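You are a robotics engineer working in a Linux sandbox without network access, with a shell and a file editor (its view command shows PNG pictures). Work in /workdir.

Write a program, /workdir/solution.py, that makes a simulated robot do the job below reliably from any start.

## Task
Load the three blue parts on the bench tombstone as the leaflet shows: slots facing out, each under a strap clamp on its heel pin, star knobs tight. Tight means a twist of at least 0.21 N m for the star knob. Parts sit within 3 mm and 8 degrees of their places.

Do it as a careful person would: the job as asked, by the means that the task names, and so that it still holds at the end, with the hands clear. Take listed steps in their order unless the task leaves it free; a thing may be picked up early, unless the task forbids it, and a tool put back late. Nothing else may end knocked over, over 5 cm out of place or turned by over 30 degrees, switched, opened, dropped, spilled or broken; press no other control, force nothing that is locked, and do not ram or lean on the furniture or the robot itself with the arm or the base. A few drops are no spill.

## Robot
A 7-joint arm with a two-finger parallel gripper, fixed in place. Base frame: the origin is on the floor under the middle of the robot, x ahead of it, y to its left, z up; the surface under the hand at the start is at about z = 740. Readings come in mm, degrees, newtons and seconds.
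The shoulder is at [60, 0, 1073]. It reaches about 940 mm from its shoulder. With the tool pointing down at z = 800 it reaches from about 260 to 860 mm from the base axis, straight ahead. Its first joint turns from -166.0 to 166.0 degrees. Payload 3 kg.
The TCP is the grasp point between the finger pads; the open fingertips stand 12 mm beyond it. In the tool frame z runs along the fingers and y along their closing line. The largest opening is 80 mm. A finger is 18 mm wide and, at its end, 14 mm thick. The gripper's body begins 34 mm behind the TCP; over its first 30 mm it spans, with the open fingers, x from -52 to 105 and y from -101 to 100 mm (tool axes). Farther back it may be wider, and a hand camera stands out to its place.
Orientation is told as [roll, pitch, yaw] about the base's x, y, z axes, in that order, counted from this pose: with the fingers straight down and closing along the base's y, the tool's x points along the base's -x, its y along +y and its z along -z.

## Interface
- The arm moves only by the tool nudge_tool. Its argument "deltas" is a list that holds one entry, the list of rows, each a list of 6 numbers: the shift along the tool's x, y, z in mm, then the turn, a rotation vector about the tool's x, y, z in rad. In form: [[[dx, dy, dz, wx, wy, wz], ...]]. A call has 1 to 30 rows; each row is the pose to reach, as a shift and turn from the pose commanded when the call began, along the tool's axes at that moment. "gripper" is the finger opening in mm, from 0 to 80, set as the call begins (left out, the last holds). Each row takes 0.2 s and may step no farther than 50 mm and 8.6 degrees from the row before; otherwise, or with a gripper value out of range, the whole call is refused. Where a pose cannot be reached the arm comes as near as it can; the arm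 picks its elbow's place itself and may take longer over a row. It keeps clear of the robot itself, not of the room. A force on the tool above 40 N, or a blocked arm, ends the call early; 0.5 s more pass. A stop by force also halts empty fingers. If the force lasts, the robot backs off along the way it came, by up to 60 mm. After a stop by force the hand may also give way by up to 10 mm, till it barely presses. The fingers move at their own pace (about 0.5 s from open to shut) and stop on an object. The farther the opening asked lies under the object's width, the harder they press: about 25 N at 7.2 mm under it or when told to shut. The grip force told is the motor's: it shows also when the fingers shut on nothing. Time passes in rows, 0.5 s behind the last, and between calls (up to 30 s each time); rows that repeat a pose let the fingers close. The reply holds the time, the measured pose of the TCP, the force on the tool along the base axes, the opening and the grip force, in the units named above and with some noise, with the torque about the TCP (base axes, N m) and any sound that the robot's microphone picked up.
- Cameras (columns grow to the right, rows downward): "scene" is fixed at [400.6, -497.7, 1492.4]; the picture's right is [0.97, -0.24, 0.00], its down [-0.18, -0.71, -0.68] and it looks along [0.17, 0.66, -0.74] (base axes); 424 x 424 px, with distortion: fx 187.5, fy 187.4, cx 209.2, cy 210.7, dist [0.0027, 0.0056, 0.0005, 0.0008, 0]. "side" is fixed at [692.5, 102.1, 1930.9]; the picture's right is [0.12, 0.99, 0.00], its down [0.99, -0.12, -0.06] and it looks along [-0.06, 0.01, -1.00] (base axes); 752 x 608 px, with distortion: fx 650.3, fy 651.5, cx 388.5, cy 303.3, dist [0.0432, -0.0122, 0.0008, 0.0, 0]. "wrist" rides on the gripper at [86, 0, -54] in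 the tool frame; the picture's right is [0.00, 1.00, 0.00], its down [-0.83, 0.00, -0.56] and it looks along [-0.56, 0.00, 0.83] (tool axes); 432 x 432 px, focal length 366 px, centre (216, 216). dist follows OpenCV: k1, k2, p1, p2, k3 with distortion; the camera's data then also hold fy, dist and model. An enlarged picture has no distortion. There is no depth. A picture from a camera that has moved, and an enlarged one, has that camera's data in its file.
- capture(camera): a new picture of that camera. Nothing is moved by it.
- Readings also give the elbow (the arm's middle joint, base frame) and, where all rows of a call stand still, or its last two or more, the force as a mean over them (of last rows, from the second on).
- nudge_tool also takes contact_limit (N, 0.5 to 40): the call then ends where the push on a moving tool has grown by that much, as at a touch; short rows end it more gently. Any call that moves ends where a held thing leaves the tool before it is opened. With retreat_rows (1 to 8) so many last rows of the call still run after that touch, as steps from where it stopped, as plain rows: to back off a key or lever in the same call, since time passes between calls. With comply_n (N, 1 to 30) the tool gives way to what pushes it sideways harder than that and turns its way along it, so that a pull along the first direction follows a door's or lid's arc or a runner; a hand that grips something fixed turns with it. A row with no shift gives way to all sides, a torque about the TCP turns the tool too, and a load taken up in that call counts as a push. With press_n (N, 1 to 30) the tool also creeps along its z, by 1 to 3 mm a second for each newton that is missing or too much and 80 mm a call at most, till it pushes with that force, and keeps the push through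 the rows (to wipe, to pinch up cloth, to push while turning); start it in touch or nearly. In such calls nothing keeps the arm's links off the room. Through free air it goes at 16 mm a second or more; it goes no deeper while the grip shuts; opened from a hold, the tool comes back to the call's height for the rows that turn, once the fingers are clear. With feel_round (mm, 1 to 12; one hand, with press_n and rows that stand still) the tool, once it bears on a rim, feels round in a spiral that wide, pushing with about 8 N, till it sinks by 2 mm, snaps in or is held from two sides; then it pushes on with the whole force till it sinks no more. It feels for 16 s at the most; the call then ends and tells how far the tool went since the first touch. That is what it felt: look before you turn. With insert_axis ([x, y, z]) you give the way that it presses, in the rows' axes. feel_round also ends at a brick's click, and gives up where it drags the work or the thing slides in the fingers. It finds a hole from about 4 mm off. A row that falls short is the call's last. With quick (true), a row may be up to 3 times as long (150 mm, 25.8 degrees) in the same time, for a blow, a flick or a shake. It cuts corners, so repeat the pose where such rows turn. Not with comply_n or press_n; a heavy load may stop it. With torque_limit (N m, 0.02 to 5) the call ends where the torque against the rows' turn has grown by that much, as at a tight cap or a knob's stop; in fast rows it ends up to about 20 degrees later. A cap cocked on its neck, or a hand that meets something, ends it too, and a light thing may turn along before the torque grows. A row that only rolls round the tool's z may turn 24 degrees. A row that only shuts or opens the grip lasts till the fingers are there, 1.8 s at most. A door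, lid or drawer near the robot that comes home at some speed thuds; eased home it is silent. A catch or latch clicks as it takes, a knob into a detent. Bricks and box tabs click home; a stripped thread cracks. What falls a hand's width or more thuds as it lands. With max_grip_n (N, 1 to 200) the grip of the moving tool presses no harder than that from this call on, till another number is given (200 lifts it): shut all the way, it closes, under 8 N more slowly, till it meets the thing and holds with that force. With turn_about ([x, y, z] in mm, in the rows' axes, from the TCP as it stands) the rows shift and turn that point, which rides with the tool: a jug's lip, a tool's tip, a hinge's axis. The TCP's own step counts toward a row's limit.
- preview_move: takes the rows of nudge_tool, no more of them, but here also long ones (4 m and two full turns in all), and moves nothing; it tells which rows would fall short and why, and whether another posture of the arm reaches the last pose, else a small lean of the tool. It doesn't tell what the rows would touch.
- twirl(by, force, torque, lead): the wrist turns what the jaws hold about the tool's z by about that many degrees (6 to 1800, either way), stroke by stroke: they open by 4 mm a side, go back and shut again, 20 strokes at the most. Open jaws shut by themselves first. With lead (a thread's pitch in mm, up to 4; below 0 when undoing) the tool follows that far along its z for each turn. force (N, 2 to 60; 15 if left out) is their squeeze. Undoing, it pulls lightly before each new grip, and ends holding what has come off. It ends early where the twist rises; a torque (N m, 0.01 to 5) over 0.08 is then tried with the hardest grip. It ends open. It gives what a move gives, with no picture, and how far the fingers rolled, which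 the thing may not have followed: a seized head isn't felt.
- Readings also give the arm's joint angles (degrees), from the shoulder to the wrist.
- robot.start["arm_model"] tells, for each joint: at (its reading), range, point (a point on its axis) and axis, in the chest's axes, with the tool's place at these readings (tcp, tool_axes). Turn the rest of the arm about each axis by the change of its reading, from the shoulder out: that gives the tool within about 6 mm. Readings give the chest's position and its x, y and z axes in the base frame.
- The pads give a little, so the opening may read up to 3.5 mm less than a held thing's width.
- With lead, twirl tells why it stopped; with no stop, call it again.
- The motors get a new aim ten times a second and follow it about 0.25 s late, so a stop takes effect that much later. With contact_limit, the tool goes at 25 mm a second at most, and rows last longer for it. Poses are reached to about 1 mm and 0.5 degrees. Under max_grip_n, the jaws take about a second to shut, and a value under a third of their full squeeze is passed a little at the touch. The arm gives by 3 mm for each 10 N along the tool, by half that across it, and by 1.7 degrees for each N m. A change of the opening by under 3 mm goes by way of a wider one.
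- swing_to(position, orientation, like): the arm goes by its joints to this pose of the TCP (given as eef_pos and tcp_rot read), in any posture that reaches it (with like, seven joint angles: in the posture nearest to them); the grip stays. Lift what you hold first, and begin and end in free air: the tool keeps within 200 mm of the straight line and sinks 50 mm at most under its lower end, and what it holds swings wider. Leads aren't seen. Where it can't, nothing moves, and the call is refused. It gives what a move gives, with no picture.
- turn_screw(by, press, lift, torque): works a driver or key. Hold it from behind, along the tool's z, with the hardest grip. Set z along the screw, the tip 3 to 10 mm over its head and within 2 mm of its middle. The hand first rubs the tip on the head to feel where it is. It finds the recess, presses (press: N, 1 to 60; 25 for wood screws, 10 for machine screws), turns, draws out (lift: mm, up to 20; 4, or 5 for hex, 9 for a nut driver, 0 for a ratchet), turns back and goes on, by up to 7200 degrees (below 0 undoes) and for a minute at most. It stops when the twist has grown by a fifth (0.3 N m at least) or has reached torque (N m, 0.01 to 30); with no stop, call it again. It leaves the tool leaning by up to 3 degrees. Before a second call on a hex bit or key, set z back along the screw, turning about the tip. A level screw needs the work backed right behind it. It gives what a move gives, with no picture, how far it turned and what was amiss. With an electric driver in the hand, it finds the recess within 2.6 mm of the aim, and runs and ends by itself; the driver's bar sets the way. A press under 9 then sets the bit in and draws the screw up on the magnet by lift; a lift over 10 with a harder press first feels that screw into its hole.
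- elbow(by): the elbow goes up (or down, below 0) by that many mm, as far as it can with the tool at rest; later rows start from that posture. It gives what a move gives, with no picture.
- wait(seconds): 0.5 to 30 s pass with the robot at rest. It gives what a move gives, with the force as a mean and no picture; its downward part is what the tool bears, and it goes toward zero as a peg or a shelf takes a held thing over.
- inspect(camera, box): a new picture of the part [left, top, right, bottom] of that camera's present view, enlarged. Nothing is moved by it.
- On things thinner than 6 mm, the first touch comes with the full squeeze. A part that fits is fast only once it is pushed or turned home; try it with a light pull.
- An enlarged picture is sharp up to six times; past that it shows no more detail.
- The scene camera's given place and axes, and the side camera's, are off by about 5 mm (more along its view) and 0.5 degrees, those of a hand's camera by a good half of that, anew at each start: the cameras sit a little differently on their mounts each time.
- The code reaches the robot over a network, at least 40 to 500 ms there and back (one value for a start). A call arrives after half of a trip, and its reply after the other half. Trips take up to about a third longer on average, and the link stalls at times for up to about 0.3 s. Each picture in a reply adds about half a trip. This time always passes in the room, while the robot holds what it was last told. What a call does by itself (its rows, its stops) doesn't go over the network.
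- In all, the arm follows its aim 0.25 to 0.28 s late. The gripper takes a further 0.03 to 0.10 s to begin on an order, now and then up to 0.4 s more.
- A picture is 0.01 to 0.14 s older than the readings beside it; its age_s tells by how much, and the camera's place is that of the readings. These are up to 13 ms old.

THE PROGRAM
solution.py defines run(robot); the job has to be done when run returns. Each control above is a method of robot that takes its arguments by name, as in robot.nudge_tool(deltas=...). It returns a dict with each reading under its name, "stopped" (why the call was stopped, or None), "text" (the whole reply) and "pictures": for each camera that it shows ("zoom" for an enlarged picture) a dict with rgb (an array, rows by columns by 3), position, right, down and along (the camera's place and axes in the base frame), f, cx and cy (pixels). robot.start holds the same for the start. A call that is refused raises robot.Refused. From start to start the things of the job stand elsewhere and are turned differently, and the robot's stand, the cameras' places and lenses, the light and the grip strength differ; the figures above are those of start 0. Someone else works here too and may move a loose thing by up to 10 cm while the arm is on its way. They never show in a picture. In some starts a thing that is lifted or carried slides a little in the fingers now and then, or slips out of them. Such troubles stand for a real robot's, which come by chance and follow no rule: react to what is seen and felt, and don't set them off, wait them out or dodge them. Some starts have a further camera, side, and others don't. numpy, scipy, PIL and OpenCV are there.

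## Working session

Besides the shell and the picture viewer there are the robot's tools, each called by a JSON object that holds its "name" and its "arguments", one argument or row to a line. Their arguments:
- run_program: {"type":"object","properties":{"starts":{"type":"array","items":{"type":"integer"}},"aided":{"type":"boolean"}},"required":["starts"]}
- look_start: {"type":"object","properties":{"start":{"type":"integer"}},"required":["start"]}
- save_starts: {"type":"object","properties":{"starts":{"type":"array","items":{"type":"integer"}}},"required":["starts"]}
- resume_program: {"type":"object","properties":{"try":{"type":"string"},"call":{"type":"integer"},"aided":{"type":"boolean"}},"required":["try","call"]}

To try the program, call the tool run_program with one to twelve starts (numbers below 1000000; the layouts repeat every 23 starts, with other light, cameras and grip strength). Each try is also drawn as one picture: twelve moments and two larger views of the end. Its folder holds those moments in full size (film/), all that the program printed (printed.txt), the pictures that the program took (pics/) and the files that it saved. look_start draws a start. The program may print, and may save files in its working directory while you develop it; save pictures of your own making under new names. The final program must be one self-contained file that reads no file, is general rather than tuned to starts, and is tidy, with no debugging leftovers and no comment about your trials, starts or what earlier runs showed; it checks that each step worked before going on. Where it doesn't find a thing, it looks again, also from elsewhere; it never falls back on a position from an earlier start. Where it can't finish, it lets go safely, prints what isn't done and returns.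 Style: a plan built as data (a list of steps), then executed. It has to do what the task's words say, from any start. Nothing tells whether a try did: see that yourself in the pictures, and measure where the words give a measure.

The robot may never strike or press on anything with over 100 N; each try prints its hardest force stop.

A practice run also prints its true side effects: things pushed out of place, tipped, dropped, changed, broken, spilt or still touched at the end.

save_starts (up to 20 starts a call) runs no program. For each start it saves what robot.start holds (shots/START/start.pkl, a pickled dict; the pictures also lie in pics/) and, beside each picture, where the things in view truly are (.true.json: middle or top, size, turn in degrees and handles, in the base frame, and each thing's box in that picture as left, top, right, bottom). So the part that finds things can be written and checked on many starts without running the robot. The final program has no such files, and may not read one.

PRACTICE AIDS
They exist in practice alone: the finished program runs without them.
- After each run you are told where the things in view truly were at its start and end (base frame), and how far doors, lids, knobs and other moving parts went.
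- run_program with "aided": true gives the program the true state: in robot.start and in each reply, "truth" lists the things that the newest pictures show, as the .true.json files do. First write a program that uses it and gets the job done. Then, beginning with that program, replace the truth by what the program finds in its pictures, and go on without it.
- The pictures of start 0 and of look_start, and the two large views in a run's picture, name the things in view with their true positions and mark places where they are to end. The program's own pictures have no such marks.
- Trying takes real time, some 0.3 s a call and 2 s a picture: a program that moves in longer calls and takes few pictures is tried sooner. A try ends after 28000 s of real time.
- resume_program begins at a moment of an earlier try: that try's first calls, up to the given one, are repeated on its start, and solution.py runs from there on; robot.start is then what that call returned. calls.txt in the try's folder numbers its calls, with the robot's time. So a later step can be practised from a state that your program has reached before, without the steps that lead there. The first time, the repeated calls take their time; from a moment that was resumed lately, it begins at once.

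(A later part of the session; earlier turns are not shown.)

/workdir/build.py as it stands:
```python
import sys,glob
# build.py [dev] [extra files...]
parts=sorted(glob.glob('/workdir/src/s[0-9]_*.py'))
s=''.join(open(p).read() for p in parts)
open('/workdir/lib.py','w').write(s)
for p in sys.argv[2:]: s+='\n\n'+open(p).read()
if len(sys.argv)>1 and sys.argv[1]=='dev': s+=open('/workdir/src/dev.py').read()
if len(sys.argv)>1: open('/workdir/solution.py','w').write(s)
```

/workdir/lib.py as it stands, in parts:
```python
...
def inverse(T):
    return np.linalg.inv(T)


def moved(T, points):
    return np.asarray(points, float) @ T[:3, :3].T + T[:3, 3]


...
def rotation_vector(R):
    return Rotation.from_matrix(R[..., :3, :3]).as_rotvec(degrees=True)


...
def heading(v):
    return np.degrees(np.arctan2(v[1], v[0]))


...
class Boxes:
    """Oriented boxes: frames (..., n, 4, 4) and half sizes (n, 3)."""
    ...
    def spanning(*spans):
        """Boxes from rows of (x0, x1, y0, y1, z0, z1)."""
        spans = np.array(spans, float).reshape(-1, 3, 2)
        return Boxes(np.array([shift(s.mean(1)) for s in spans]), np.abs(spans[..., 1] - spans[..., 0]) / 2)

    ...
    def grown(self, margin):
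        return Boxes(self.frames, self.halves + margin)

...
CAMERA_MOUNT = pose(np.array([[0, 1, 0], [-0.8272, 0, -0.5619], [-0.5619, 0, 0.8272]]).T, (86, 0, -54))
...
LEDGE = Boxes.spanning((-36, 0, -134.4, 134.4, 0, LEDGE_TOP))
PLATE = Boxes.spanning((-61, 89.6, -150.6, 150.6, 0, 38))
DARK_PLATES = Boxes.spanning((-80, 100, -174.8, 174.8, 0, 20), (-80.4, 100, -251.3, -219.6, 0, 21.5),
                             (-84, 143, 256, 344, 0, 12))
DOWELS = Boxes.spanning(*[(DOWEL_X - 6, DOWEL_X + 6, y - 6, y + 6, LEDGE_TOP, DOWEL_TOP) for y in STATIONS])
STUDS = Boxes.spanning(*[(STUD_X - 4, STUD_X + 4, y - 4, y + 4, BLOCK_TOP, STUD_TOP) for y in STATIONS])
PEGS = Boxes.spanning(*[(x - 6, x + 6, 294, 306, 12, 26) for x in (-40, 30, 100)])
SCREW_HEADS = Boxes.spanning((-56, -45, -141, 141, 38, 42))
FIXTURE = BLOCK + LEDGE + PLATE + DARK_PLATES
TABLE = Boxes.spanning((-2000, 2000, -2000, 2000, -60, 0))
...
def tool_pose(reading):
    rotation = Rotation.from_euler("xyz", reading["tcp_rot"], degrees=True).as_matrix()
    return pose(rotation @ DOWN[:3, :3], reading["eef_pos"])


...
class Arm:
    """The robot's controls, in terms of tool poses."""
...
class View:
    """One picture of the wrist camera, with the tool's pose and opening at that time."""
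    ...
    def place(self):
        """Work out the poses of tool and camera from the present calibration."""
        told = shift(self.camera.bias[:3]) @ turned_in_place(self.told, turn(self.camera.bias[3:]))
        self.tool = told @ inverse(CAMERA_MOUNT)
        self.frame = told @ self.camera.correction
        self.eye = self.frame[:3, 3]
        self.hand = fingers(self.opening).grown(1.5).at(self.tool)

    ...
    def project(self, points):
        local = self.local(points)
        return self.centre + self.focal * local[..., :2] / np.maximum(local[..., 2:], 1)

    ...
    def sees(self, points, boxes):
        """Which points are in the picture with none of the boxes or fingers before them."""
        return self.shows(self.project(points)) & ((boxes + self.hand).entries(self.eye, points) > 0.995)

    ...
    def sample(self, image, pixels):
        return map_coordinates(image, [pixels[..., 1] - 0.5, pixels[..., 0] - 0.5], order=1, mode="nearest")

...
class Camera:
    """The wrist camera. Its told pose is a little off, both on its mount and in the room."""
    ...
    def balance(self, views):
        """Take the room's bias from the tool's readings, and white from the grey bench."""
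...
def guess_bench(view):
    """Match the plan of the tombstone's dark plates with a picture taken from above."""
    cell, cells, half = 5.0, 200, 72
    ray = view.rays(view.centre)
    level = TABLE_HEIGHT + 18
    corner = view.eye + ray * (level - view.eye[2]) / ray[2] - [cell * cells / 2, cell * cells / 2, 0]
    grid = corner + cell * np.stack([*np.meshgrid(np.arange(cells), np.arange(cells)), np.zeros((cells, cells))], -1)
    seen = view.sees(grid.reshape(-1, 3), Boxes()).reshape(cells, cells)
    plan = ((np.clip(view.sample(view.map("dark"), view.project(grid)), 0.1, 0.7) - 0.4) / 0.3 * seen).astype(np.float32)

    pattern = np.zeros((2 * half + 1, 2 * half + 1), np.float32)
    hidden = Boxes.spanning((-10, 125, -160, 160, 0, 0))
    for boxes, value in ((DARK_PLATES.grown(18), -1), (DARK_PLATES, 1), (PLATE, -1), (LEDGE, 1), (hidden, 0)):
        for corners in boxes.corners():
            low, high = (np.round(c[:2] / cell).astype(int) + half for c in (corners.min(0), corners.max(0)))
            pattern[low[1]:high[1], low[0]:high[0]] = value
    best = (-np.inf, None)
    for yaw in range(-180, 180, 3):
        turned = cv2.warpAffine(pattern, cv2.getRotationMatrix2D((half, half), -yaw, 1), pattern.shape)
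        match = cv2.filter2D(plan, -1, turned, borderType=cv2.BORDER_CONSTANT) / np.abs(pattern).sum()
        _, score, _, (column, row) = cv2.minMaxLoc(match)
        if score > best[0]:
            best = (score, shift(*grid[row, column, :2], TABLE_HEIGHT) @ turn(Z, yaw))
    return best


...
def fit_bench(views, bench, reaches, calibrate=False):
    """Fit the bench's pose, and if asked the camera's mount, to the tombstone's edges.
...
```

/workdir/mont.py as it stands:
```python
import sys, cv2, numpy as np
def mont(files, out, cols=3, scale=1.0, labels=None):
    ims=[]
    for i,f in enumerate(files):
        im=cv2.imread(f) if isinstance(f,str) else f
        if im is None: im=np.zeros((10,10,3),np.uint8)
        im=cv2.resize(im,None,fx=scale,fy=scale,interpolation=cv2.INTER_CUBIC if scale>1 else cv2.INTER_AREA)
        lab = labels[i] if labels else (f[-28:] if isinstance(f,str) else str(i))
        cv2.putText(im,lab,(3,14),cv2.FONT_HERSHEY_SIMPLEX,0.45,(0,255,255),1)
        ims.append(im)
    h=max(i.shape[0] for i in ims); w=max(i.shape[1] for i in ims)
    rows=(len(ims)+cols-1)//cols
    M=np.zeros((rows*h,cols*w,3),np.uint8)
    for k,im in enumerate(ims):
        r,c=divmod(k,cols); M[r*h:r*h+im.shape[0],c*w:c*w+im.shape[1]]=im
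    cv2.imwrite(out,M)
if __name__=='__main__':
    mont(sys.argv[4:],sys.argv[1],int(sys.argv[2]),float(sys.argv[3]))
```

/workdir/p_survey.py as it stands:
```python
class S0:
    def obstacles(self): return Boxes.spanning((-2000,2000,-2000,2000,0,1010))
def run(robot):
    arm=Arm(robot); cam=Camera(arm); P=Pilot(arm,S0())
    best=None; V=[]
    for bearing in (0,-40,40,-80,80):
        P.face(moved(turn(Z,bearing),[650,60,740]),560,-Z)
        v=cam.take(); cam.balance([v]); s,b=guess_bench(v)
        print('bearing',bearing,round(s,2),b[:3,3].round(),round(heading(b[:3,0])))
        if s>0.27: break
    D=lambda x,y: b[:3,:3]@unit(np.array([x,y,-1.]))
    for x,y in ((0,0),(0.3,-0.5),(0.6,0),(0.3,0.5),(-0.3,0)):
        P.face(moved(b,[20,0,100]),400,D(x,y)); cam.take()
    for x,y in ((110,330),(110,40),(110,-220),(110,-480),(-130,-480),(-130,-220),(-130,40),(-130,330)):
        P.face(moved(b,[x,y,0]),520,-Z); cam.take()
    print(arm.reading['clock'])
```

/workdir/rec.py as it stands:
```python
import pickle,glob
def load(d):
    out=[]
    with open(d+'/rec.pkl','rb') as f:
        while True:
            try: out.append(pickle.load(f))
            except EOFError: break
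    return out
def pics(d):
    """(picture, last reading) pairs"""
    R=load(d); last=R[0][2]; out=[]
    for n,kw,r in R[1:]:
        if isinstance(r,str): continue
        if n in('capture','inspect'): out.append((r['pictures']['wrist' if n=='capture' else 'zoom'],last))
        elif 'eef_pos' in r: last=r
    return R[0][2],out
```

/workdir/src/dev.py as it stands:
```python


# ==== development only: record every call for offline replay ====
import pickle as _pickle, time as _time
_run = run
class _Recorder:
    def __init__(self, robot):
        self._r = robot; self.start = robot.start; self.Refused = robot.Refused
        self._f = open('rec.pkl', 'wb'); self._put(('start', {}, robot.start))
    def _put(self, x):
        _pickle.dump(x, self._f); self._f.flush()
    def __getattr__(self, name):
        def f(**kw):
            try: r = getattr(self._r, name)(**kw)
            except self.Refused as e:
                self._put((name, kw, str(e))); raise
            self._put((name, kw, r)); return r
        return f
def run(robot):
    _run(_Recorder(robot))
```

{"name": "run_program", "arguments": {
  "starts": [13,14,15,16,17,18,19,20,21,22]
}}

```text
start 13: the program ran to its end; ended at 48 s after 29 calls; force stops 0; side effects: none; picture: runs/013_start13/film.png
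truly, at the start (base frame, mm): blue part middle [535.0, 434.0, 792.0], turned -153.0 degrees; heel pin middle [716.0, -54.0, 757.0], turned -128.0 degrees; strap clamp middle [665.0, -235.0, 748.0], turned -45.0 degrees; blue part middle [576.0, 322.0, 804.0], turned -110.0 degrees; heel pin middle [749.0, 46.0, 749.0], turned 87.0 degrees; strap clamp middle [399.0, -60.0, 748.0], turned -175.0 degrees; blue part middle [814.0, 356.0, 754.0], turned -69.0 degrees; heel pin middle [789.0, -301.0, 757.0], turned -19.0 degrees; strap clamp middle [683.0, -351.0, 748.0], turned -96.0 degrees; star knob middle [560.0, -385.0, 750.0], turned 103.0 degrees; star knob middle [703.0, -425.0, 750.0], turned -137.0 degrees; star knob middle [629.0, -425.0, 750.0], turned 152.0 degrees
truly, at the end (base frame, mm): blue part middle [535.0, 434.0, 792.0], turned -153.0 degrees; heel pin middle [716.0, -54.0, 757.0], turned -128.0 degrees; strap clamp middle [665.0, -235.0, 748.0], turned -45.0 degrees; blue part middle [576.0, 322.0, 804.0], turned -110.0 degrees; heel pin middle [749.0, 46.0, 749.0], turned 87.0 degrees; strap clamp middle [399.0, -60.0, 748.0], turned -175.0 degrees; blue part middle [814.0, 356.0, 754.0], turned -69.0 degrees; heel pin middle [789.0, -301.0, 757.0], turned -19.0 degrees; strap clamp middle [683.0, -351.0, 748.0], turned -96.0 degrees; star knob middle [560.0, -385.0, 750.0], turned 103.0 degrees; star knob middle [703.0, -425.0, 750.0], turned -137.0 degrees; star knob middle [629.0, -425.0, 750.0], turned 152.0 degrees
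bearing 0 0.43 [595.  62. 740.] 0
47.4

start 14: the program ran to its end; ended at 35 s after 29 calls; force stops 0; side effects: none; picture: runs/013_start14/film.png
truly, at the start (base frame, mm): blue part middle [614.0, 340.0, 804.0], turned -18.0 degrees; heel pin middle [733.0, 108.0, 757.0], turned 72.0 degrees; strap clamp middle [749.0, -249.0, 748.0], turned -46.0 degrees; blue part middle [823.0, 382.0, 766.0], turned -5.0 degrees; heel pin middle [506.0, 4.0, 757.0], turned 71.0 degrees; strap clamp middle [620.0, -419.0, 748.0], turned -46.0 degrees; blue part middle [464.0, 300.0, 792.0], turned 9.0 degrees; heel pin middle [441.0, -189.0, 757.0], turned 54.0 degrees; strap clamp middle [464.0, -127.0, 748.0], turned -122.0 degrees; star knob middle [745.0, -341.0, 750.0], turned -171.0 degrees; star knob middle [769.0, -108.0, 750.0], turned 59.0 degrees; star knob middle [544.0, -370.0, 750.0], turned -128.0 degrees
truly, at the end (base frame, mm): blue part middle [614.0, 340.0, 804.0], turned -18.0 degrees; heel pin middle [733.0, 108.0, 757.0], turned 72.0 degrees; strap clamp middle [749.0, -249.0, 748.0], turned -46.0 degrees; blue part middle [823.0, 382.0, 766.0], turned -5.0 degrees; heel pin middle [506.0, 4.0, 757.0], turned 71.0 degrees; strap clamp middle [620.0, -419.0, 748.0], turned -46.0 degrees; blue part middle [464.0, 300.0, 792.0], turned 9.0 degrees; heel pin middle [441.0, -189.0, 757.0], turned 54.0 degrees; strap clamp middle [464.0, -127.0, 748.0], turned -122.0 degrees; star knob middle [745.0, -341.0, 750.0], turned -171.0 degrees; star knob middle [769.0, -108.0, 750.0], turned 59.0 degrees; star knob middle [544.0, -370.0, 750.0], turned -128.0 degrees
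bearing 0 0.5 [595.  60. 740.] 0
35.0

start 15: the program ran to its end; ended at 39 s after 29 calls; force stops 0; side effects: none; picture: runs/013_start15/film.png
truly, at the start (base frame, mm): blue part middle [708.0, 387.0, 804.0], turned -134.0 degrees; heel pin middle [865.0, -81.0, 757.0], turned 60.0 degrees; strap clamp middle [644.0, -223.0, 748.0], turned -12.0 degrees; blue part middle [638.0, 399.0, 804.0], turned -125.0 degrees; heel pin middle [820.0, 112.0, 757.0], turned 116.0 degrees; strap clamp middle [726.0, -219.0, 748.0], turned 66.0 degrees; blue part middle [813.0, 184.0, 792.0], turned -112.0 degrees; heel pin middle [628.0, -151.0, 757.0], turned -124.0 degrees; strap clamp middle [783.0, -347.0, 748.0], turned -105.0 degrees; star knob middle [539.0, 72.0, 750.0], turned -35.0 degrees; star knob middle [505.0, -274.0, 750.0], turned -146.0 degrees; star knob middle [731.0, -407.0, 750.0], turned -87.0 degrees
truly, at the end (base frame, mm): blue part middle [708.0, 387.0, 804.0], turned -134.0 degrees; heel pin middle [865.0, -81.0, 757.0], turned 60.0 degrees; strap clamp middle [644.0, -223.0, 748.0], turned -12.0 degrees; blue part middle [638.0, 399.0, 804.0], turned -125.0 degrees; heel pin middle [820.0, 112.0, 757.0], turned 116.0 degrees; strap clamp middle [726.0, -219.0, 748.0], turned 66.0 degrees; blue part middle [813.0, 184.0, 792.0], turned -112.0 degrees; heel pin middle [628.0, -151.0, 757.0], turned -124.0 degrees; strap clamp middle [783.0, -347.0, 748.0], turned -105.0 degrees; star knob middle [539.0, 72.0, 750.0], turned -35.0 degrees; star knob middle [505.0, -274.0, 750.0], turned -146.0 degrees; star knob middle [731.0, -407.0, 750.0], turned -87.0 degrees
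bearing 0 0.37 [649.  98. 740.] 0
38.6

start 16: the program ran to its end; ended at 41 s after 29 calls; force stops 0; side effects: none; picture: runs/013_start16/film.png
truly, at the start (base frame, mm): blue part middle [671.0, 406.0, 804.0], turned -66.0 degrees; heel pin middle [703.0, -211.0, 757.0], turned -83.0 degrees; strap clamp middle [419.0, -151.0, 748.0], turned -46.0 degrees; blue part middle [781.0, 310.0, 792.0], turned 135.0 degrees; heel pin middle [722.0, 18.0, 757.0], turned -178.0 degrees; strap clamp middle [730.0, -390.0, 748.0], turned -98.0 degrees; blue part middle [794.0, 122.0, 792.0], turned 125.0 degrees; heel pin middle [698.0, -270.0, 757.0], turned -149.0 degrees; strap clamp middle [533.0, -213.0, 748.0], turned -153.0 degrees; star knob middle [472.0, 70.0, 750.0], turned -135.0 degrees; star knob middle [596.0, -365.0, 750.0], turned -11.0 degrees; star knob middle [470.0, -393.0, 750.0], turned -165.0 degrees
truly, at the end (base frame, mm): blue part middle [671.0, 406.0, 804.0], turned -66.0 degrees; strap clamp middle [419.0, -151.0, 748.0], turned -46.0 degrees; blue part middle [781.0, 310.0, 792.0], turned 135.0 degrees; heel pin middle [722.0, 18.0, 757.0], turned -178.0 degrees; strap clamp middle [730.0, -390.0, 748.0], turned -98.0 degrees; blue part middle [794.0, 122.0, 792.0], turned 125.0 degrees; strap clamp middle [533.0, -213.0, 748.0], turned -153.0 degrees; star knob middle [472.0, 70.0, 750.0], turned -135.0 degrees; star knob middle [596.0, -365.0, 750.0], turned -11.0 degrees; star knob middle [470.0, -393.0, 750.0], turned -165.0 degrees
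bearing 0 0.35 [599. 109. 740.] 0
40.0

start 17: the program ran to its end; ended at 41 s after 29 calls; force stops 0; side effects: none; picture: runs/013_start17/film.png
truly, at the start (base frame, mm): blue part middle [706.0, 250.0, 804.0], turned 54.0 degrees; heel pin middle [636.0, -247.0, 757.0], turned -15.0 degrees; strap clamp middle [706.0, -477.0, 748.0], turned 172.0 degrees; blue part middle [512.0, 131.0, 754.0], turned 130.0 degrees; heel pin middle [764.0, -157.0, 757.0], turned 161.0 degrees; strap clamp middle [505.0, -405.0, 748.0], turned -72.0 degrees; blue part middle [793.0, 121.0, 792.0], turned 91.0 degrees; heel pin middle [615.0, -307.0, 757.0], turned -135.0 degrees; strap clamp middle [811.0, -248.0, 748.0], turned 60.0 degrees; star knob middle [840.0, -63.0, 750.0], turned 74.0 degrees; star knob middle [666.0, -369.0, 750.0], turned 161.0 degrees; star knob middle [528.0, -192.0, 750.0], turned 93.0 degrees
truly, at the end (base frame, mm): blue part middle [706.0, 250.0, 804.0], turned 54.0 degrees; heel pin middle [636.0, -247.0, 757.0], turned -15.0 degrees; strap clamp middle [706.0, -477.0, 748.0], turned 172.0 degrees; blue part middle [512.0, 131.0, 754.0], turned 130.0 degrees; heel pin middle [764.0, -157.0, 757.0], turned 161.0 degrees; strap clamp middle [505.0, -405.0, 748.0], turned -72.0 degrees; blue part middle [793.0, 121.0, 792.0], turned 91.0 degrees; heel pin middle [615.0, -307.0, 757.0], turned -135.0 degrees; strap clamp middle [811.0, -248.0, 748.0], turned 60.0 degrees; star knob middle [840.0, -63.0, 750.0], turned 74.0 degrees; star knob middle [666.0, -369.0, 750.0], turned 161.0 degrees; star knob middle [528.0, -192.0, 750.0], turned 93.0 degrees
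bearing 0 0.49 [646. -34. 740.] 0
40.4

start 18: the program ran to its end; ended at 43 s after 30 calls; force stops 0; side effects: none; picture: runs/013_start18/film.png
truly, at the start (base frame, mm): blue part middle [656.0, 274.0, 792.0], turned -152.0 degrees; heel pin middle [722.0, -123.0, 757.0], turned -52.0 degrees; strap clamp middle [682.0, -241.0, 748.0], turned -7.0 degrees; blue part middle [756.0, 295.0, 792.0], turned 12.0 degrees; heel pin middle [431.0, 128.0, 757.0], turned -6.0 degrees; strap clamp middle [385.0, -86.0, 748.0], turned -15.0 degrees; blue part middle [675.0, 450.0, 792.0], turned -9.0 degrees; heel pin middle [536.0, -227.0, 757.0], turned -9.0 degrees; strap clamp middle [688.0, -466.0, 748.0], turned 90.0 degrees; star knob middle [560.0, -346.0, 750.0], turned -21.0 degrees; star knob middle [456.0, -83.0, 750.0], turned -31.0 degrees; star knob middle [636.0, -403.0, 750.0], turned 122.0 degrees
truly, at the end (base frame, mm): blue part middle [656.0, 274.0, 792.0], turned -152.0 degrees; heel pin middle [722.0, -123.0, 757.0], turned -52.0 degrees; strap clamp middle [682.0, -241.0, 748.0], turned -7.0 degrees; blue part middle [756.0, 295.0, 792.0], turned 12.0 degrees; heel pin middle [431.0, 128.0, 757.0], turned -6.0 degrees; strap clamp middle [385.0, -86.0, 748.0], turned -15.0 degrees; blue part middle [675.0, 450.0, 792.0], turned -9.0 degrees; heel pin middle [536.0, -227.0, 757.0], turned -9.0 degrees; strap clamp middle [688.0, -466.0, 748.0], turned 90.0 degrees; star knob middle [560.0, -346.0, 750.0], turned -21.0 degrees; star knob middle [456.0, -83.0, 750.0], turned -31.0 degrees; star knob middle [636.0, -403.0, 750.0], turned 122.0 degrees
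bearing 0 0.4 [598.  56. 740.] 0
42.6

start 19: the program ran to its end; ended at 35 s after 29 calls; force stops 0; side effects: none; picture: runs/013_start19/film.png
truly, at the start (base frame, mm): blue part middle [757.0, 314.0, 792.0], turned -79.0 degrees; heel pin middle [496.0, 18.0, 757.0], turned -104.0 degrees; strap clamp middle [793.0, -50.0, 748.0], turned -94.0 degrees; blue part middle [674.0, 328.0, 792.0], turned -142.0 degrees; heel pin middle [795.0, -106.0, 757.0], turned 32.0 degrees; strap clamp middle [752.0, -409.0, 748.0], turned 62.0 degrees; blue part middle [680.0, 505.0, 792.0], turned -173.0 degrees; heel pin middle [547.0, -136.0, 757.0], turned 156.0 degrees; strap clamp middle [522.0, -72.0, 748.0], turned 58.0 degrees; star knob middle [783.0, -152.0, 750.0], turned -175.0 degrees; star knob middle [795.0, 160.0, 750.0], turned 101.0 degrees; star knob middle [451.0, -204.0, 750.0], turned 7.0 degrees
truly, at the end (base frame, mm): blue part middle [757.0, 314.0, 792.0], turned -79.0 degrees; heel pin middle [496.0, 18.0, 757.0], turned -104.0 degrees; strap clamp middle [793.0, -50.0, 748.0], turned -94.0 degrees; blue part middle [674.0, 328.0, 792.0], turned -142.0 degrees; heel pin middle [795.0, -106.0, 757.0], turned 32.0 degrees; strap clamp middle [752.0, -409.0, 748.0], turned 62.0 degrees; blue part middle [680.0, 505.0, 792.0], turned -173.0 degrees; heel pin middle [547.0, -136.0, 757.0], turned 156.0 degrees; strap clamp middle [522.0, -72.0, 748.0], turned 58.0 degrees; star knob middle [783.0, -152.0, 750.0], turned -175.0 degrees; star knob middle [795.0, 160.0, 750.0], turned 101.0 degrees; star knob middle [451.0, -204.0, 750.0], turned 7.0 degrees
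bearing 0 0.35 [648. 105. 740.] 0
34.6

start 20: the program ran to its end; ended at 40 s after 29 calls; force stops 0; side effects: none; picture: runs/013_start20/film.png
truly, at the start (base frame, mm): blue part middle [702.0, 332.0, 792.0], turned -178.0 degrees; heel pin middle [462.0, -201.0, 757.0], turned -43.0 degrees; strap clamp middle [802.0, -3.0, 748.0], turned 78.0 degrees; blue part middle [626.0, 506.0, 792.0], turned 165.0 degrees; heel pin middle [515.0, 224.0, 757.0], turned -34.0 degrees; strap clamp middle [697.0, -243.0, 748.0], turned 12.0 degrees; blue part middle [534.0, 288.0, 792.0], turned -109.0 degrees; heel pin middle [779.0, -236.0, 757.0], turned 25.0 degrees; strap clamp middle [807.0, -106.0, 748.0], turned -132.0 degrees; star knob middle [606.0, -230.0, 750.0], turned 97.0 degrees; star knob middle [646.0, -335.0, 750.0], turned -140.0 degrees; star knob middle [798.0, -340.0, 750.0], turned -1.0 degrees
truly, at the end (base frame, mm): blue part middle [702.0, 332.0, 792.0], turned -178.0 degrees; heel pin middle [462.0, -201.0, 757.0], turned -43.0 degrees; strap clamp middle [802.0, -3.0, 748.0], turned 78.0 degrees; blue part middle [626.0, 506.0, 792.0], turned 165.0 degrees; heel pin middle [515.0, 224.0, 757.0], turned -34.0 degrees; strap clamp middle [697.0, -243.0, 748.0], turned 12.0 degrees; blue part middle [534.0, 288.0, 792.0], turned -109.0 degrees; heel pin middle [779.0, -236.0, 757.0], turned 25.0 degrees; strap clamp middle [807.0, -106.0, 748.0], turned -132.0 degrees; star knob middle [606.0, -230.0, 750.0], turned 97.0 degrees; star knob middle [646.0, -335.0, 750.0], turned -140.0 degrees; star knob middle [798.0, -340.0, 750.0], turned -1.0 degrees
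bearing 0 0.34 [650. 115. 740.] 0
39.6

start 21: the program ran to its end; ended at 39 s after 30 calls; force stops 0; side effects: none; picture: runs/013_start21/film.png
truly, at the start (base frame, mm): blue part middle [449.0, 446.0, 766.0], turned 18.0 degrees; heel pin middle [772.0, 149.0, 757.0], turned 117.0 degrees; strap clamp middle [652.0, -184.0, 748.0], turned 86.0 degrees; blue part middle [630.0, 361.0, 775.0], turned -162.0 degrees; heel pin middle [508.0, 2.0, 757.0], turned -5.0 degrees; strap clamp middle [449.0, -77.0, 748.0], turned 6.0 degrees; blue part middle [761.0, 398.0, 792.0], turned 93.0 degrees; heel pin middle [602.0, -135.0, 757.0], turned -6.0 degrees; strap clamp middle [628.0, -334.0, 748.0], turned 24.0 degrees; star knob middle [786.0, -52.0, 750.0], turned -180.0 degrees; star knob middle [805.0, -277.0, 750.0], turned -155.0 degrees; star knob middle [746.0, -128.0, 750.0], turned 118.0 degrees
truly, at the end (base frame, mm): blue part middle [449.0, 446.0, 766.0], turned 18.0 degrees; heel pin middle [772.0, 149.0, 757.0], turned 117.0 degrees; strap clamp middle [652.0, -184.0, 748.0], turned 86.0 degrees; blue part middle [630.0, 361.0, 775.0], turned -162.0 degrees; heel pin middle [508.0, 2.0, 757.0], turned -5.0 degrees; strap clamp middle [449.0, -77.0, 748.0], turned 6.0 degrees; blue part middle [761.0, 398.0, 792.0], turned 93.0 degrees; heel pin middle [602.0, -135.0, 757.0], turned -6.0 degrees; strap clamp middle [628.0, -334.0, 748.0], turned 24.0 degrees; star knob middle [786.0, -52.0, 750.0], turned -180.0 degrees; star knob middle [805.0, -277.0, 750.0], turned -155.0 degrees; star knob middle [746.0, -128.0, 750.0], turned 118.0 degrees
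bearing 0 0.31 [595. 155. 740.] 0
38.5

start 22: the program ran to its end; ended at 48 s after 30 calls; force stops 0; side effects: none; picture: runs/013_start22/film.png
truly, at the start (base frame, mm): blue part middle [607.0, 419.0, 754.0], turned 155.0 degrees; heel pin middle [447.0, -175.0, 757.0], turned 158.0 degrees; strap clamp middle [346.0, -276.0, 748.0], turned 22.0 degrees; blue part middle [534.0, 373.0, 754.0], turned 0.0 degrees; heel pin middle [484.0, -48.0, 757.0], turned -143.0 degrees; strap clamp middle [453.0, -356.0, 748.0], turned 170.0 degrees; blue part middle [741.0, 130.0, 792.0], turned 131.0 degrees; heel pin middle [476.0, -265.0, 749.0], turned 89.0 degrees; strap clamp middle [617.0, -563.0, 748.0], turned 40.0 degrees; star knob middle [674.0, -370.0, 750.0], turned -121.0 degrees; star knob middle [779.0, -469.0, 750.0], turned -125.0 degrees; star knob middle [504.0, -375.0, 750.0], turned 91.0 degrees
truly, at the end (base frame, mm): blue part middle [607.0, 419.0, 754.0], turned 155.0 degrees; heel pin middle [447.0, -175.0, 757.0], turned 158.0 degrees; strap clamp middle [346.0, -276.0, 748.0], turned 22.0 degrees; blue part middle [534.0, 373.0, 754.0], turned 0.0 degrees; heel pin middle [484.0, -48.0, 757.0], turned -143.0 degrees; strap clamp middle [453.0, -356.0, 748.0], turned 170.0 degrees; blue part middle [741.0, 130.0, 792.0], turned 131.0 degrees; heel pin middle [476.0, -265.0, 749.0], turned 89.0 degrees; strap clamp middle [617.0, -563.0, 748.0], turned 40.0 degrees; star knob middle [674.0, -370.0, 750.0], turned -121.0 degrees; star knob middle [779.0, -469.0, 750.0], turned -125.0 degrees; star knob middle [504.0, -375.0, 750.0], turned 91.0 degrees
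bearing 0 0.48 [599. -36. 740.] 0
47.0
```

```bash
cd /workdir && sed -i 's/if s>0.27: break/if s>0.33: break/' p_survey.py && python3 - <<'EOF'
import re
s=open('src/s1_geometry.py').read()
s=s.replace('''DARK_PLATES = Boxes.spanning((-80, 100, -174.8, 174.8, 0, 20), (-80.4, 100, -251.3, -219.6, 0, 21.5),
                             (-84, 143, 256, 344, 0, 12))
''','''PALLET = Boxes.spanning((-80, 100, -174.8, 174.8, 0, 20))
''').replace('''PEGS = Boxes.spanning(*[(x - 6, x + 6, 294, 306, 12, 26) for x in (-40, 30, 100)])
''','').replace('PLATE + DARK_PLATES','PLATE + PALLET')
open('src/s1_geometry.py','w').write(s)
s=open('src/s3_camera.py').read()
s=s.replace('((DARK_PLATES.grown(18), -1), (DARK_PLATES, 1), (PLATE, -1), (LEDGE, 1), (hidden, 0))','((PALLET.grown(18), -1), (PALLET, 1), (PLATE, -1), (LEDGE, 1), (hidden, 0))').replace('DARK_PLATES','PALLET')
open('src/s3_camera.py','w').write(s)
EOF
python3 build.py dev p_survey.py
cat > ds.py <<'EOF'
from lib import *
from rec import *
import json,glob,os
def rundir(n): return sorted(glob.glob(f'runs/01[1-4]_start{n}'))[-1]
def views(d):
    s,P=pics(d)
    class R: start=s
    arm=Arm(R); cam=Camera(arm); V=[]
    for p,r in P:
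        v=View(cam,p,r['gripper_width']); V.append(v)
        e=tool_pose(r)@CAMERA_MOUNT
        cam.misreadings.append(np.r_[e[:3,3]-v.told[:3,3],rotation_vector(e@inverse(v.told))])
    cam.balance(V)
    return arm,cam,V
def truth(n):
    T={}
    for f in glob.glob(f'shots/{n}/pics/*.true.json'):
        for t in json.load(open(f))['things']: T[tuple(t['centre'])]=t
    return list(T.values())
EOF
cat > t2.py <<'EOF'
from ds import *
import sys
out={}
for n in range(23):
    arm,cam,V=views(rundir(n))
    G=[guess_bench(v) for v in (V[0],V[-2],V[-7],V[-8],V[-5])]
    txt=' '.join(f'{s:.2f}' for s,b in G)
    s,b=max(G,key=lambda g:g[0])
    b,q=fit_bench(V[-13:],b,(12,10,8,6,4,3,2,1.5,1.5),True)
    b2,q2=fit_bench(V[-13:-8],b,(3,2,1.5,1.5),True)
    b,q=fit_bench(V[-13:],b,(3,2,1.5,1.5),True)
    print(n,txt,b[:3,3].round(1),heading(b[:3,0]).round(2),round(q,2),cam.correction[:3,3].round(1),rotation_vector(cam.correction).round(2),'| 5 views',(b2-b)[:3,3].round(2),(heading(b2[:3,0])-heading(b[:3,0])).round(2))
    out[n]=(b,cam.correction)
pickle.dump(out,open('benches.pkl','wb'))
EOF
```

```text
(no output)
```

{"name": "run_program", "arguments": {
  "starts": [12]
}}

```text
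start 12: the program crashed; ended at 36 s after 21 calls; force stops 0; side effects: none; picture: runs/014_start12/film.png
truly, at the start (base frame, mm): blue part middle [663.0, -281.0, 792.0], turned 143.0 degrees; heel pin middle [412.0, -278.0, 749.0], turned 18.0 degrees; strap clamp middle [220.0, -687.0, 748.0], turned 131.0 degrees; blue part middle [565.0, -145.0, 792.0], turned 6.0 degrees; heel pin middle [97.0, -765.0, 757.0], turned -166.0 degrees; strap clamp middle [319.0, -292.0, 748.0], turned 167.0 degrees; blue part middle [811.0, -281.0, 804.0], turned -92.0 degrees; heel pin middle [207.0, -593.0, 757.0], turned 147.0 degrees; strap clamp middle [537.0, -578.0, 748.0], turned 105.0 degrees; star knob middle [329.0, -812.0, 750.0], turned -141.0 degrees; star knob middle [174.0, -767.0, 750.0], turned 127.0 degrees; star knob middle [335.0, -647.0, 750.0], turned -159.0 degrees
truly, at the end (base frame, mm): blue part middle [663.0, -281.0, 792.0], turned 143.0 degrees; heel pin middle [412.0, -278.0, 749.0], turned 18.0 degrees; strap clamp middle [220.0, -687.0, 748.0], turned 131.0 degrees; blue part middle [565.0, -145.0, 792.0], turned 6.0 degrees; heel pin middle [97.0, -765.0, 757.0], turned -166.0 degrees; strap clamp middle [319.0, -292.0, 748.0], turned 167.0 degrees; blue part middle [811.0, -281.0, 804.0], turned -92.0 degrees; heel pin middle [207.0, -593.0, 757.0], turned 147.0 degrees; strap clamp middle [537.0, -578.0, 748.0], turned 105.0 degrees; star knob middle [329.0, -812.0, 750.0], turned -141.0 degrees; star knob middle [174.0, -767.0, 750.0], turned 127.0 degrees; star knob middle [335.0, -647.0, 750.0], turned -159.0 degrees
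bearing 0 0.33 [873. 136. 740.] 45
Traceback (most recent call last):
  File "solution.py", line 701, in run
    _run(_Recorder(robot))
    ~~~~^^^^^^^^^^^^^^^^^^
  File "solution.py", line 680, in run
    P.face(moved(b,[x,y,0]),520,-Z); cam.take()
    ~~~~~~^^^^^^^^^^^^^^^^^^^^^^^^^
  File "solution.py", line 663, in face
    raise Trouble("no place to look from")
<run_path>.Trouble: no place to look from
```

```bash
cd /workdir && time python3 t2.py
```

```text
0 0.57 0.49 0.33 0.34 0.33 [650.4 110.1 740. ] 0.04 0.92 [-3.4 -1.1 -3.5] [-0.17 -0.14  0.08] | 5 views [ 0.03 -0.03 -0.05] -0.06
1 0.63 0.51 0.34 0.32 0.31 [700.2 110.  740. ] 0.02 0.91 [ 0.3 -0.3 -1.4] [ 0.   -0.24 -0.08] | 5 views [-0.06 -0.02  0.09] 0.03
2 0.34 0.47 0.36 0.34 0.32 [ 537.5 -311.1  740.4] -44.96 0.89 [-1.9 -1.7 -0.7] [-0.27 -0.12  0.38] | 5 views [ 0.04 -0.02  0.04] 0.18
3 0.50 0.49 0.30 0.33 0.33 [650.3  10.  740.4] -0.02 0.89 [ 1.8 -0.1 -3.9] [ 0.25 -0.43 -0.06] | 5 views [-0.33 -0.    0.32] -0.03
4 0.54 0.44 0.35 0.33 0.32 [650.  109.8 740. ] 0.02 0.91 [ 0.3 -1.4 -3.3] [ 0.23  0.02 -0.22] | 5 views [-0.    0.1  -0.08] -0.2
5 0.47 0.44 0.37 0.34 0.31 [650.3  60.2 740.4] 0.05 0.93 [ 1.4 -2.6 -0.8] [0.22 0.14 0.06] | 5 views [ 0.08  0.04 -0.05] -0.06
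6 0.62 0.48 0.37 0.35 0.32 [650.1  10.1 740.3] 0.0 0.91 [ 2.5 -1.3  0.1] [ 0.06 -0.03 -0.1 ] | 5 views [ 0.02 -0.02 -0.04] 0.23
7 0.53 0.50 0.33 0.33 0.34 [650.2 -40.  740.6] 0.0 0.87 [-0.3  0.8 -3.7] [-0.05 -0.03  0.23] | 5 views [ 0.05  0.02 -0.11] 0.03
8 0.33 0.47 0.31 0.32 0.34 [ 608.4 -311.   740.6] -44.96 0.91 [ 2.4  0.4 -1.4] [ 0.32 -0.36  0.05] | 5 views [-0.    0.01 -0.  ] -0.02
9 0.49 0.48 0.34 0.38 0.33 [600.2   9.9 740.5] 0.01 0.91 [-1.2 -0.  -1.6] [-0.11  0.11  0.15] | 5 views [-0.01 -0.02  0.35] 0.15
10 0.54 0.49 0.32 0.32 0.30 [650.3 110.  740.3] 0.05 0.91 [ 2.4  1.4 -8. ] [-0.05 -0.05 -0.14] | 5 views [-0.06 -0.05 -0.01] -0.03
11 0.58 0.47 0.36 0.32 0.34 [600.1 -40.  740.4] 0.01 0.93 [-4.  -1.  -4.5] [-0.19 -0.32  0.09] | 5 views [ 0.05 -0.11 -0.08] -0.04
12 0.33 0.38 0.30 0.28 0.30 [952.2 139.5 749.8] 44.76 0.07 [31.3 -0.8  5.5] [-0.69 -3.35  0.56] | 5 views [-0.11 -0.03  0.39] -0.04
13 0.53 0.50 0.36 0.37 0.34 [600.1  59.8 740.5] -0.01 0.91 [ 0.7 -1.5 -0.9] [ 0.17 -0.01  0.2 ] | 5 views [ 0.03  0.06 -0.02] -0.02
14 0.56 0.52 0.37 0.38 0.33 [600.3  60.1 740.4] 0.05 0.92 [1.1 1.1 0.3] [ 0.07  0.16 -0.09] | 5 views [ 0.03 -0.03 -0.18] 0.19
15 0.56 0.51 0.34 0.34 0.33 [650.  110.1 740.3] 0.01 0.93 [-0.9 -1.  -2.3] [ 0.09 -0.11 -0.02] | 5 views [-0.01 -0.01  0.26] 0.04
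16 0.52 0.54 0.33 0.35 0.32 [600. 110. 740.] 0.03 0.93 [ 1.7  0.6 -3.2] [ 0.29  0.06 -0.13] | 5 views [-0.07 -0.01  0.05] -0.1
17 0.53 0.48 0.32 0.34 0.34 [650.3 -40.  740.3] 0.02 0.93 [ 1.8 -0.6 -3.9] [-0.1   0.36 -0.07] | 5 views [-0.12 -0.02  0.78] 0.06
18 0.50 0.51 0.28 0.31 0.32 [600.3  60.2 740.3] 0.02 0.9 [ 2.2  1.2 -0.5] [ 0.   -0.09  0.16] | 5 views [ 0.07 -0.01 -0.  ] 0.04
19 0.46 0.43 0.32 0.32 0.32 [650.3 109.9 740.7] 0.05 0.91 [ 1.4 -1.9  5.4] [-0.18  0.    0.1 ] | 5 views [ 0.08  0.05 -0.47] -0.02
20 0.52 0.39 0.34 0.32 0.34 [650.2 110.  740.1] 0.01 0.91 [ 1.9 -2.3  3.2] [0.14 0.28 0.23] | 5 views [-0.07  0.02  0.05] -0.04
21 0.55 0.44 0.29 0.34 0.34 [600.3 160.1 740.4] 0.0 0.93 [-2.5  3.8  3.9] [0.09 0.24 0.08] | 5 views [ 0.   -0.07 -0.03] -0.02
22 0.54 0.49 0.40 0.33 0.31 [600.3 -40.  740.3] 0.02 0.9 [ 0.9 -0.5  1.7] [-0.15  0.11 -0.21] | 5 views [ 0.02 -0.05 -0.07] -0.06
real	0m42.205s
user	0m42.106s
sys	0m0.242s
```

```bash
cd /workdir && python3 - <<'EOF'
s=open('p_survey.py').read()
s=s.replace("if s>0.33: break","b,q=fit_bench([v],b,(10,6,4,3,2)); print(q)\n        if q>0.6: break")
open('p_survey.py','w').write(s)
EOF
python3 build.py dev p_survey.py; sed -i 's/01\[1-4\]/01[1-5]/' ds.py
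cat > t3.py <<'EOF'
from ds import *
for n in (0,2,8,19,21):
    arm,cam,V=views(rundir(n))
    o=[]
    for v in (V[0],V[-1],V[-2],V[-3],V[-4],V[-5],V[-6],V[-7],V[-8]):
        s,b=guess_bench(v); b,q=fit_bench([v],b,(10,6,4,3,2)); o.append(f'{s:.2f}/{q:.2f}/{heading(b[:3,0]):.0f}')
    print(n,' '.join(o))
EOF
python3 t3.py
```

```text
0 0.57/0.86/0 0.35/0.15/-180 0.49/0.94/-0 0.35/0.19/-180 0.34/0.06/-90 0.33/0.07/-90 0.30/0.29/-179 0.33/0.07/-4 0.34/0.08/-96
2 0.34/0.17/135 0.34/0.26/-44 0.47/0.87/-45 0.45/0.56/-45 0.33/0.08/-135 0.32/0.09/-135 0.31/0.12/-44 0.36/0.22/-45 0.34/0.06/-133
8 0.33/0.09/135 0.35/0.15/135 0.47/0.91/-45 0.38/0.57/-45 0.33/0.06/-135 0.34/0.09/-135 0.31/0.19/46 0.31/0.08/-45 0.32/0.11/43
19 0.46/0.90/0 0.34/0.19/-180 0.43/0.93/0 0.35/0.16/-180 0.32/0.07/-90 0.32/0.00/-86 0.35/0.24/-90 0.32/0.12/-4 0.32/0.08/-95
21 0.55/0.96/0 0.35/0.15/-180 0.44/0.96/0 0.42/0.42/1 0.32/0.08/-90 0.34/0.06/-90 0.32/0.20/-92 0.29/0.91/0 0.34/0.08/-89
```

{"name": "run_program", "arguments": {
  "starts": [12]
}}

```text
start 12: the program ran to its end; ended at 49 s after 32 calls; force stops 0; side effects: none; picture: runs/015_start12/film.png
truly, at the start (base frame, mm): blue part middle [663.0, -281.0, 792.0], turned 143.0 degrees; heel pin middle [412.0, -278.0, 749.0], turned 18.0 degrees; strap clamp middle [220.0, -687.0, 748.0], turned 131.0 degrees; blue part middle [565.0, -145.0, 792.0], turned 6.0 degrees; heel pin middle [97.0, -765.0, 757.0], turned -166.0 degrees; strap clamp middle [319.0, -292.0, 748.0], turned 167.0 degrees; blue part middle [811.0, -281.0, 804.0], turned -92.0 degrees; heel pin middle [207.0, -593.0, 757.0], turned 147.0 degrees; strap clamp middle [537.0, -578.0, 748.0], turned 105.0 degrees; star knob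 middle [329.0, -812.0, 750.0], turned -141.0 degrees; star knob middle [174.0, -767.0, 750.0], turned 127.0 degrees; star knob middle [335.0, -647.0, 750.0], turned -159.0 degrees
truly, at the end (base frame, mm): blue part middle [663.0, -281.0, 792.0], turned 143.0 degrees; heel pin middle [412.0, -278.0, 749.0], turned 18.0 degrees; strap clamp middle [220.0, -687.0, 748.0], turned 131.0 degrees; blue part middle [565.0, -145.0, 792.0], turned 6.0 degrees; heel pin middle [97.0, -765.0, 757.0], turned -166.0 degrees; strap clamp middle [319.0, -292.0, 748.0], turned 167.0 degrees; blue part middle [811.0, -281.0, 804.0], turned -92.0 degrees; heel pin middle [207.0, -593.0, 757.0], turned 147.0 degrees; strap clamp middle [537.0, -578.0, 748.0], turned 105.0 degrees; star knob middle [329.0, -812.0, 750.0], turned -141.0 degrees; star knob middle [174.0, -767.0, 750.0], turned 127.0 degrees; star knob middle [335.0, -647.0, 750.0], turned -159.0 degrees
bearing 0 0.33 [881. 133. 740.] 45
0.14018691588785046
bearing -40 0.54 [ 511. -406.  740.] -45
0.9362549800796812
48.1
```

```bash
cd /workdir && python3 t2.py | grep '^12' && cat > t4.py <<'EOF'
from ds import *
from mont import mont
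B=pickle.load(open('benches.pkl','rb'))
ims=[]
for n in range(23):
    arm,cam,V=views(rundir(n)); b,cam.correction=B[n]
    for v in V: v.place()
    c=4.0
    ys=np.arange(-760,760,c); xs=np.arange(-460,560,c)
    G=moved(b,np.stack([*np.meshgrid(xs,ys,indexing='ij'),np.zeros((len(xs),len(ys)))+5],-1))
    best=np.full(G.shape[:2],1e9); im=np.zeros(G.shape,np.uint8)
    for v in V[-8:]:
        px=v.project(G); ok=v.sees(G.reshape(-1,3),Boxes()).reshape(G.shape[:2])
        d=np.where(ok,np.linalg.norm(G[...,:2]-v.eye[:2],axis=-1),1e9); m=d<best; best[m]=d[m]
        for k in range(3): im[...,2-k][m]=v.sample(v.rgb[...,k],px[m])
    for x in range(-400,500,200): im[int((x+460)/c),::4]=(0,255,0)
    for y in range(-600,700,200): im[::4,int((y+760)/c)]=(0,255,0)
    ims.append(im[::-1,::-1].copy())
mont(ims[:12],'v/a.png',4,1.0); mont(ims[12:],'v/b.png',4,1.0,[str(i) for i in range(12,23)])
EOF
python3 t4.py
```

```text
12 0.33 0.46 0.34 0.33 0.33 [ 502.3 -417.2  740.5] -44.95 0.91 [ 2.1 -0.5  0.1] [-0.29  0.36  0.04] | 5 views [-0.09  0.04  0.09] 0.18
```

View /workdir/v/a.png

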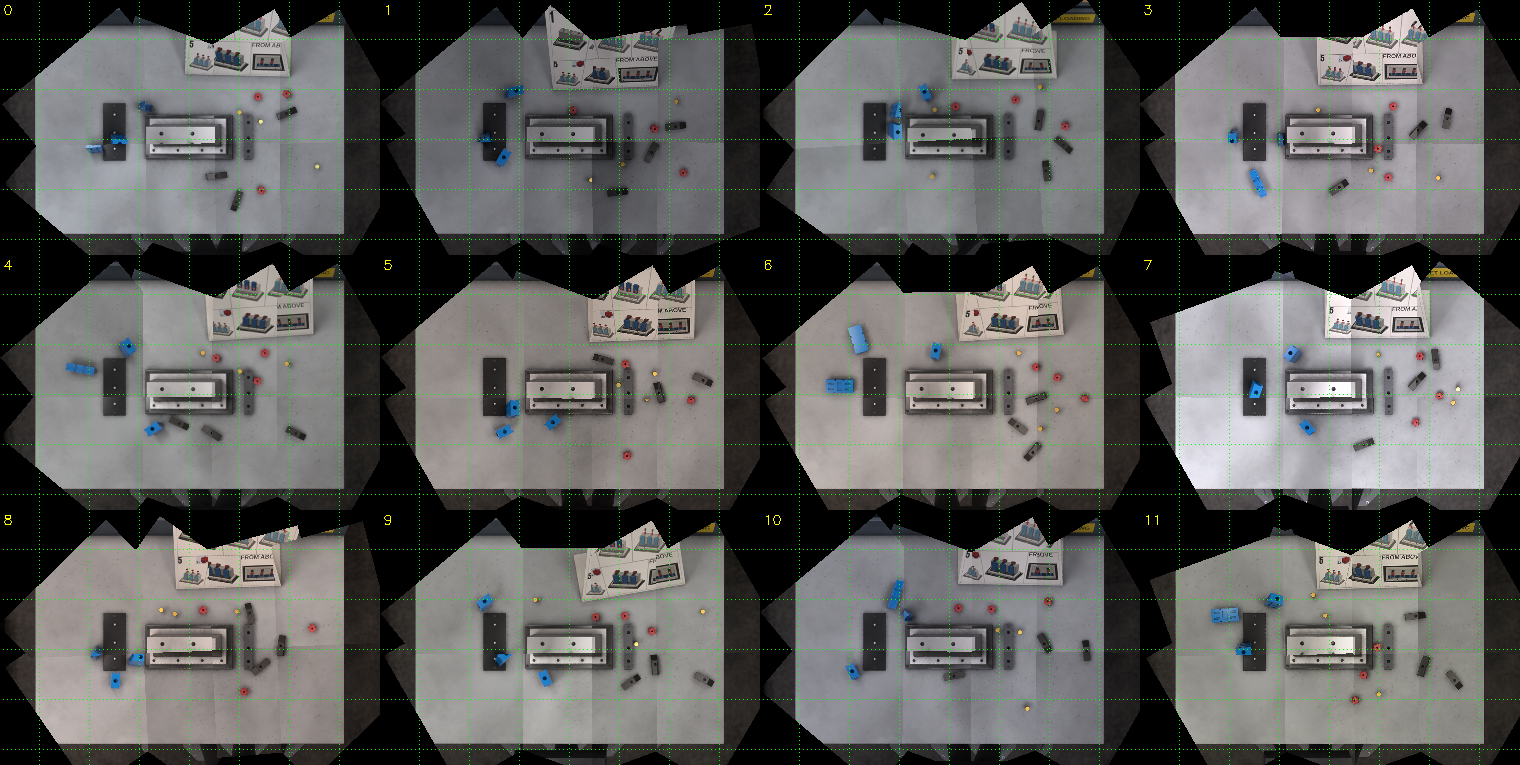

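View /workdir/v/b.png

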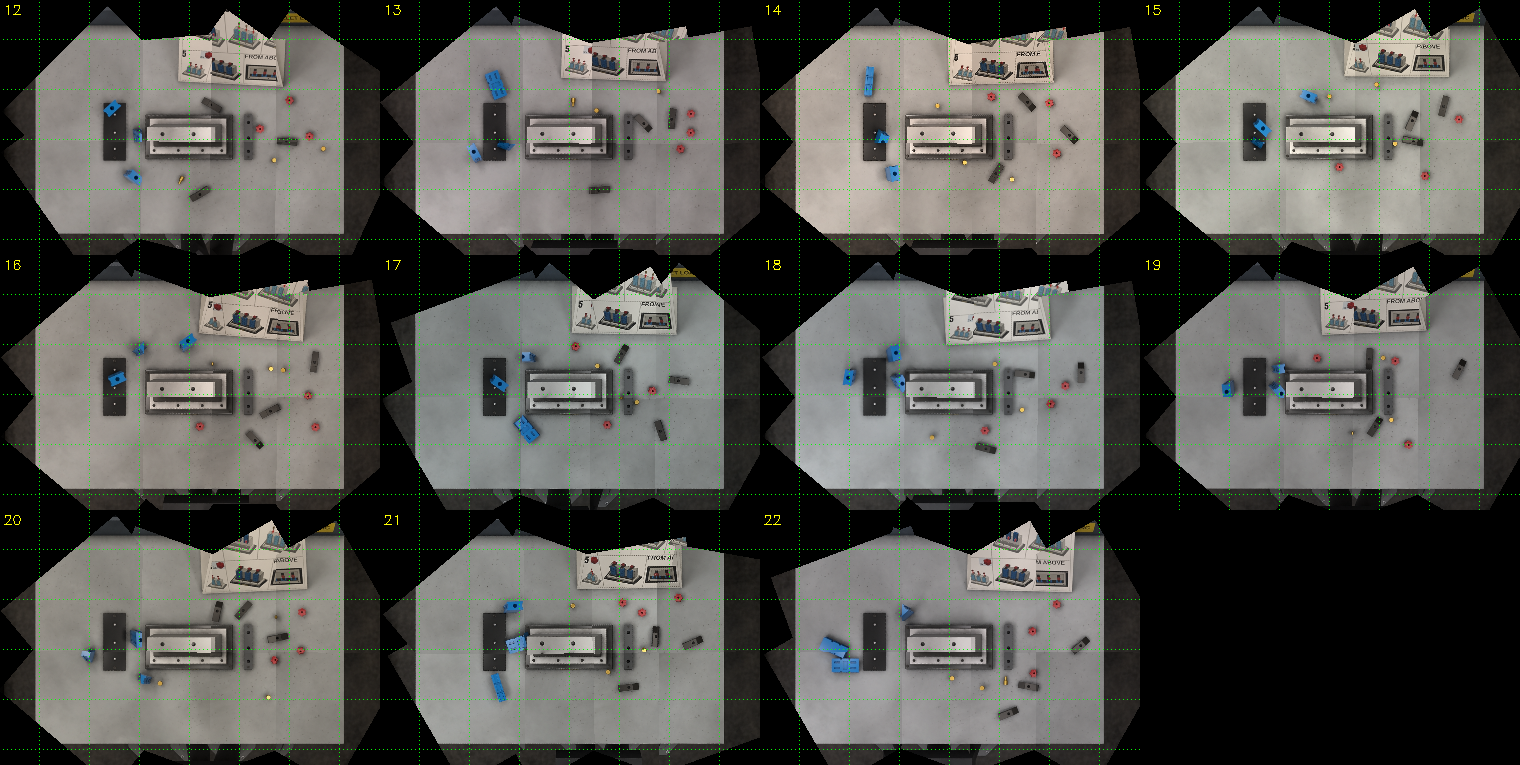

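```bash
cd /workdir && python3 - <<'EOF'
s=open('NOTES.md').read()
s=s.replace("Rack, bar and leaflet are NOT fixed relative to the tombstone (turned/shifted a little) -> fit each separately.","Rack, bar, table (x -380..440, y+-615) ARE fixed in the bench frame; only the leaflet varies (foot x 195..260, yaw +-10). Survey dataset for all 23 layouts: runs/011-015 (ds.py: rundir(n), views(dir), truth(n); benches.pkl = (bench, cam correction)); last 13 views = 5 calib + 8 overhead. Bench fit good to 0.3mm; accept guess if single-view fit share>0.6.")
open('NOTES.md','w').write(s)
s=open('src/s1_geometry.py').read()
s=s.replace('''PALLET = Boxes.spanning((-80, 100, -174.8, 174.8, 0, 20))
''','''PALLET = Boxes.spanning((-80, 100, -174.8, 174.8, 0, 20))
RACKS = Boxes.spanning((-80.4, 100, -251.3, -219.6, 0, 21.5), (-84, 143, 256, 344, 0, 12))
PEGS = Boxes.spanning(*[(x - 6, x + 6, 294, 306, 12, 26) for x in (-40, 30, 100)])
''').replace('PLATE + PALLET','PLATE + PALLET + RACKS')
open('src/s1_geometry.py','w').write(s)
EOF
python3 build.py; python3 -c "
from ds import *; from mont import mont
ims=[]
for n,i in ((5,-11),(5,-12),(5,-6),(9,-11),(9,-12),(1,-11)):
    s,P=pics(rundir(n)); ims.append(P[i][0]['rgb'][...,::-1].copy())
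mont(ims,'v/a.png',3,1.15)"
```

```text
(no output)
```

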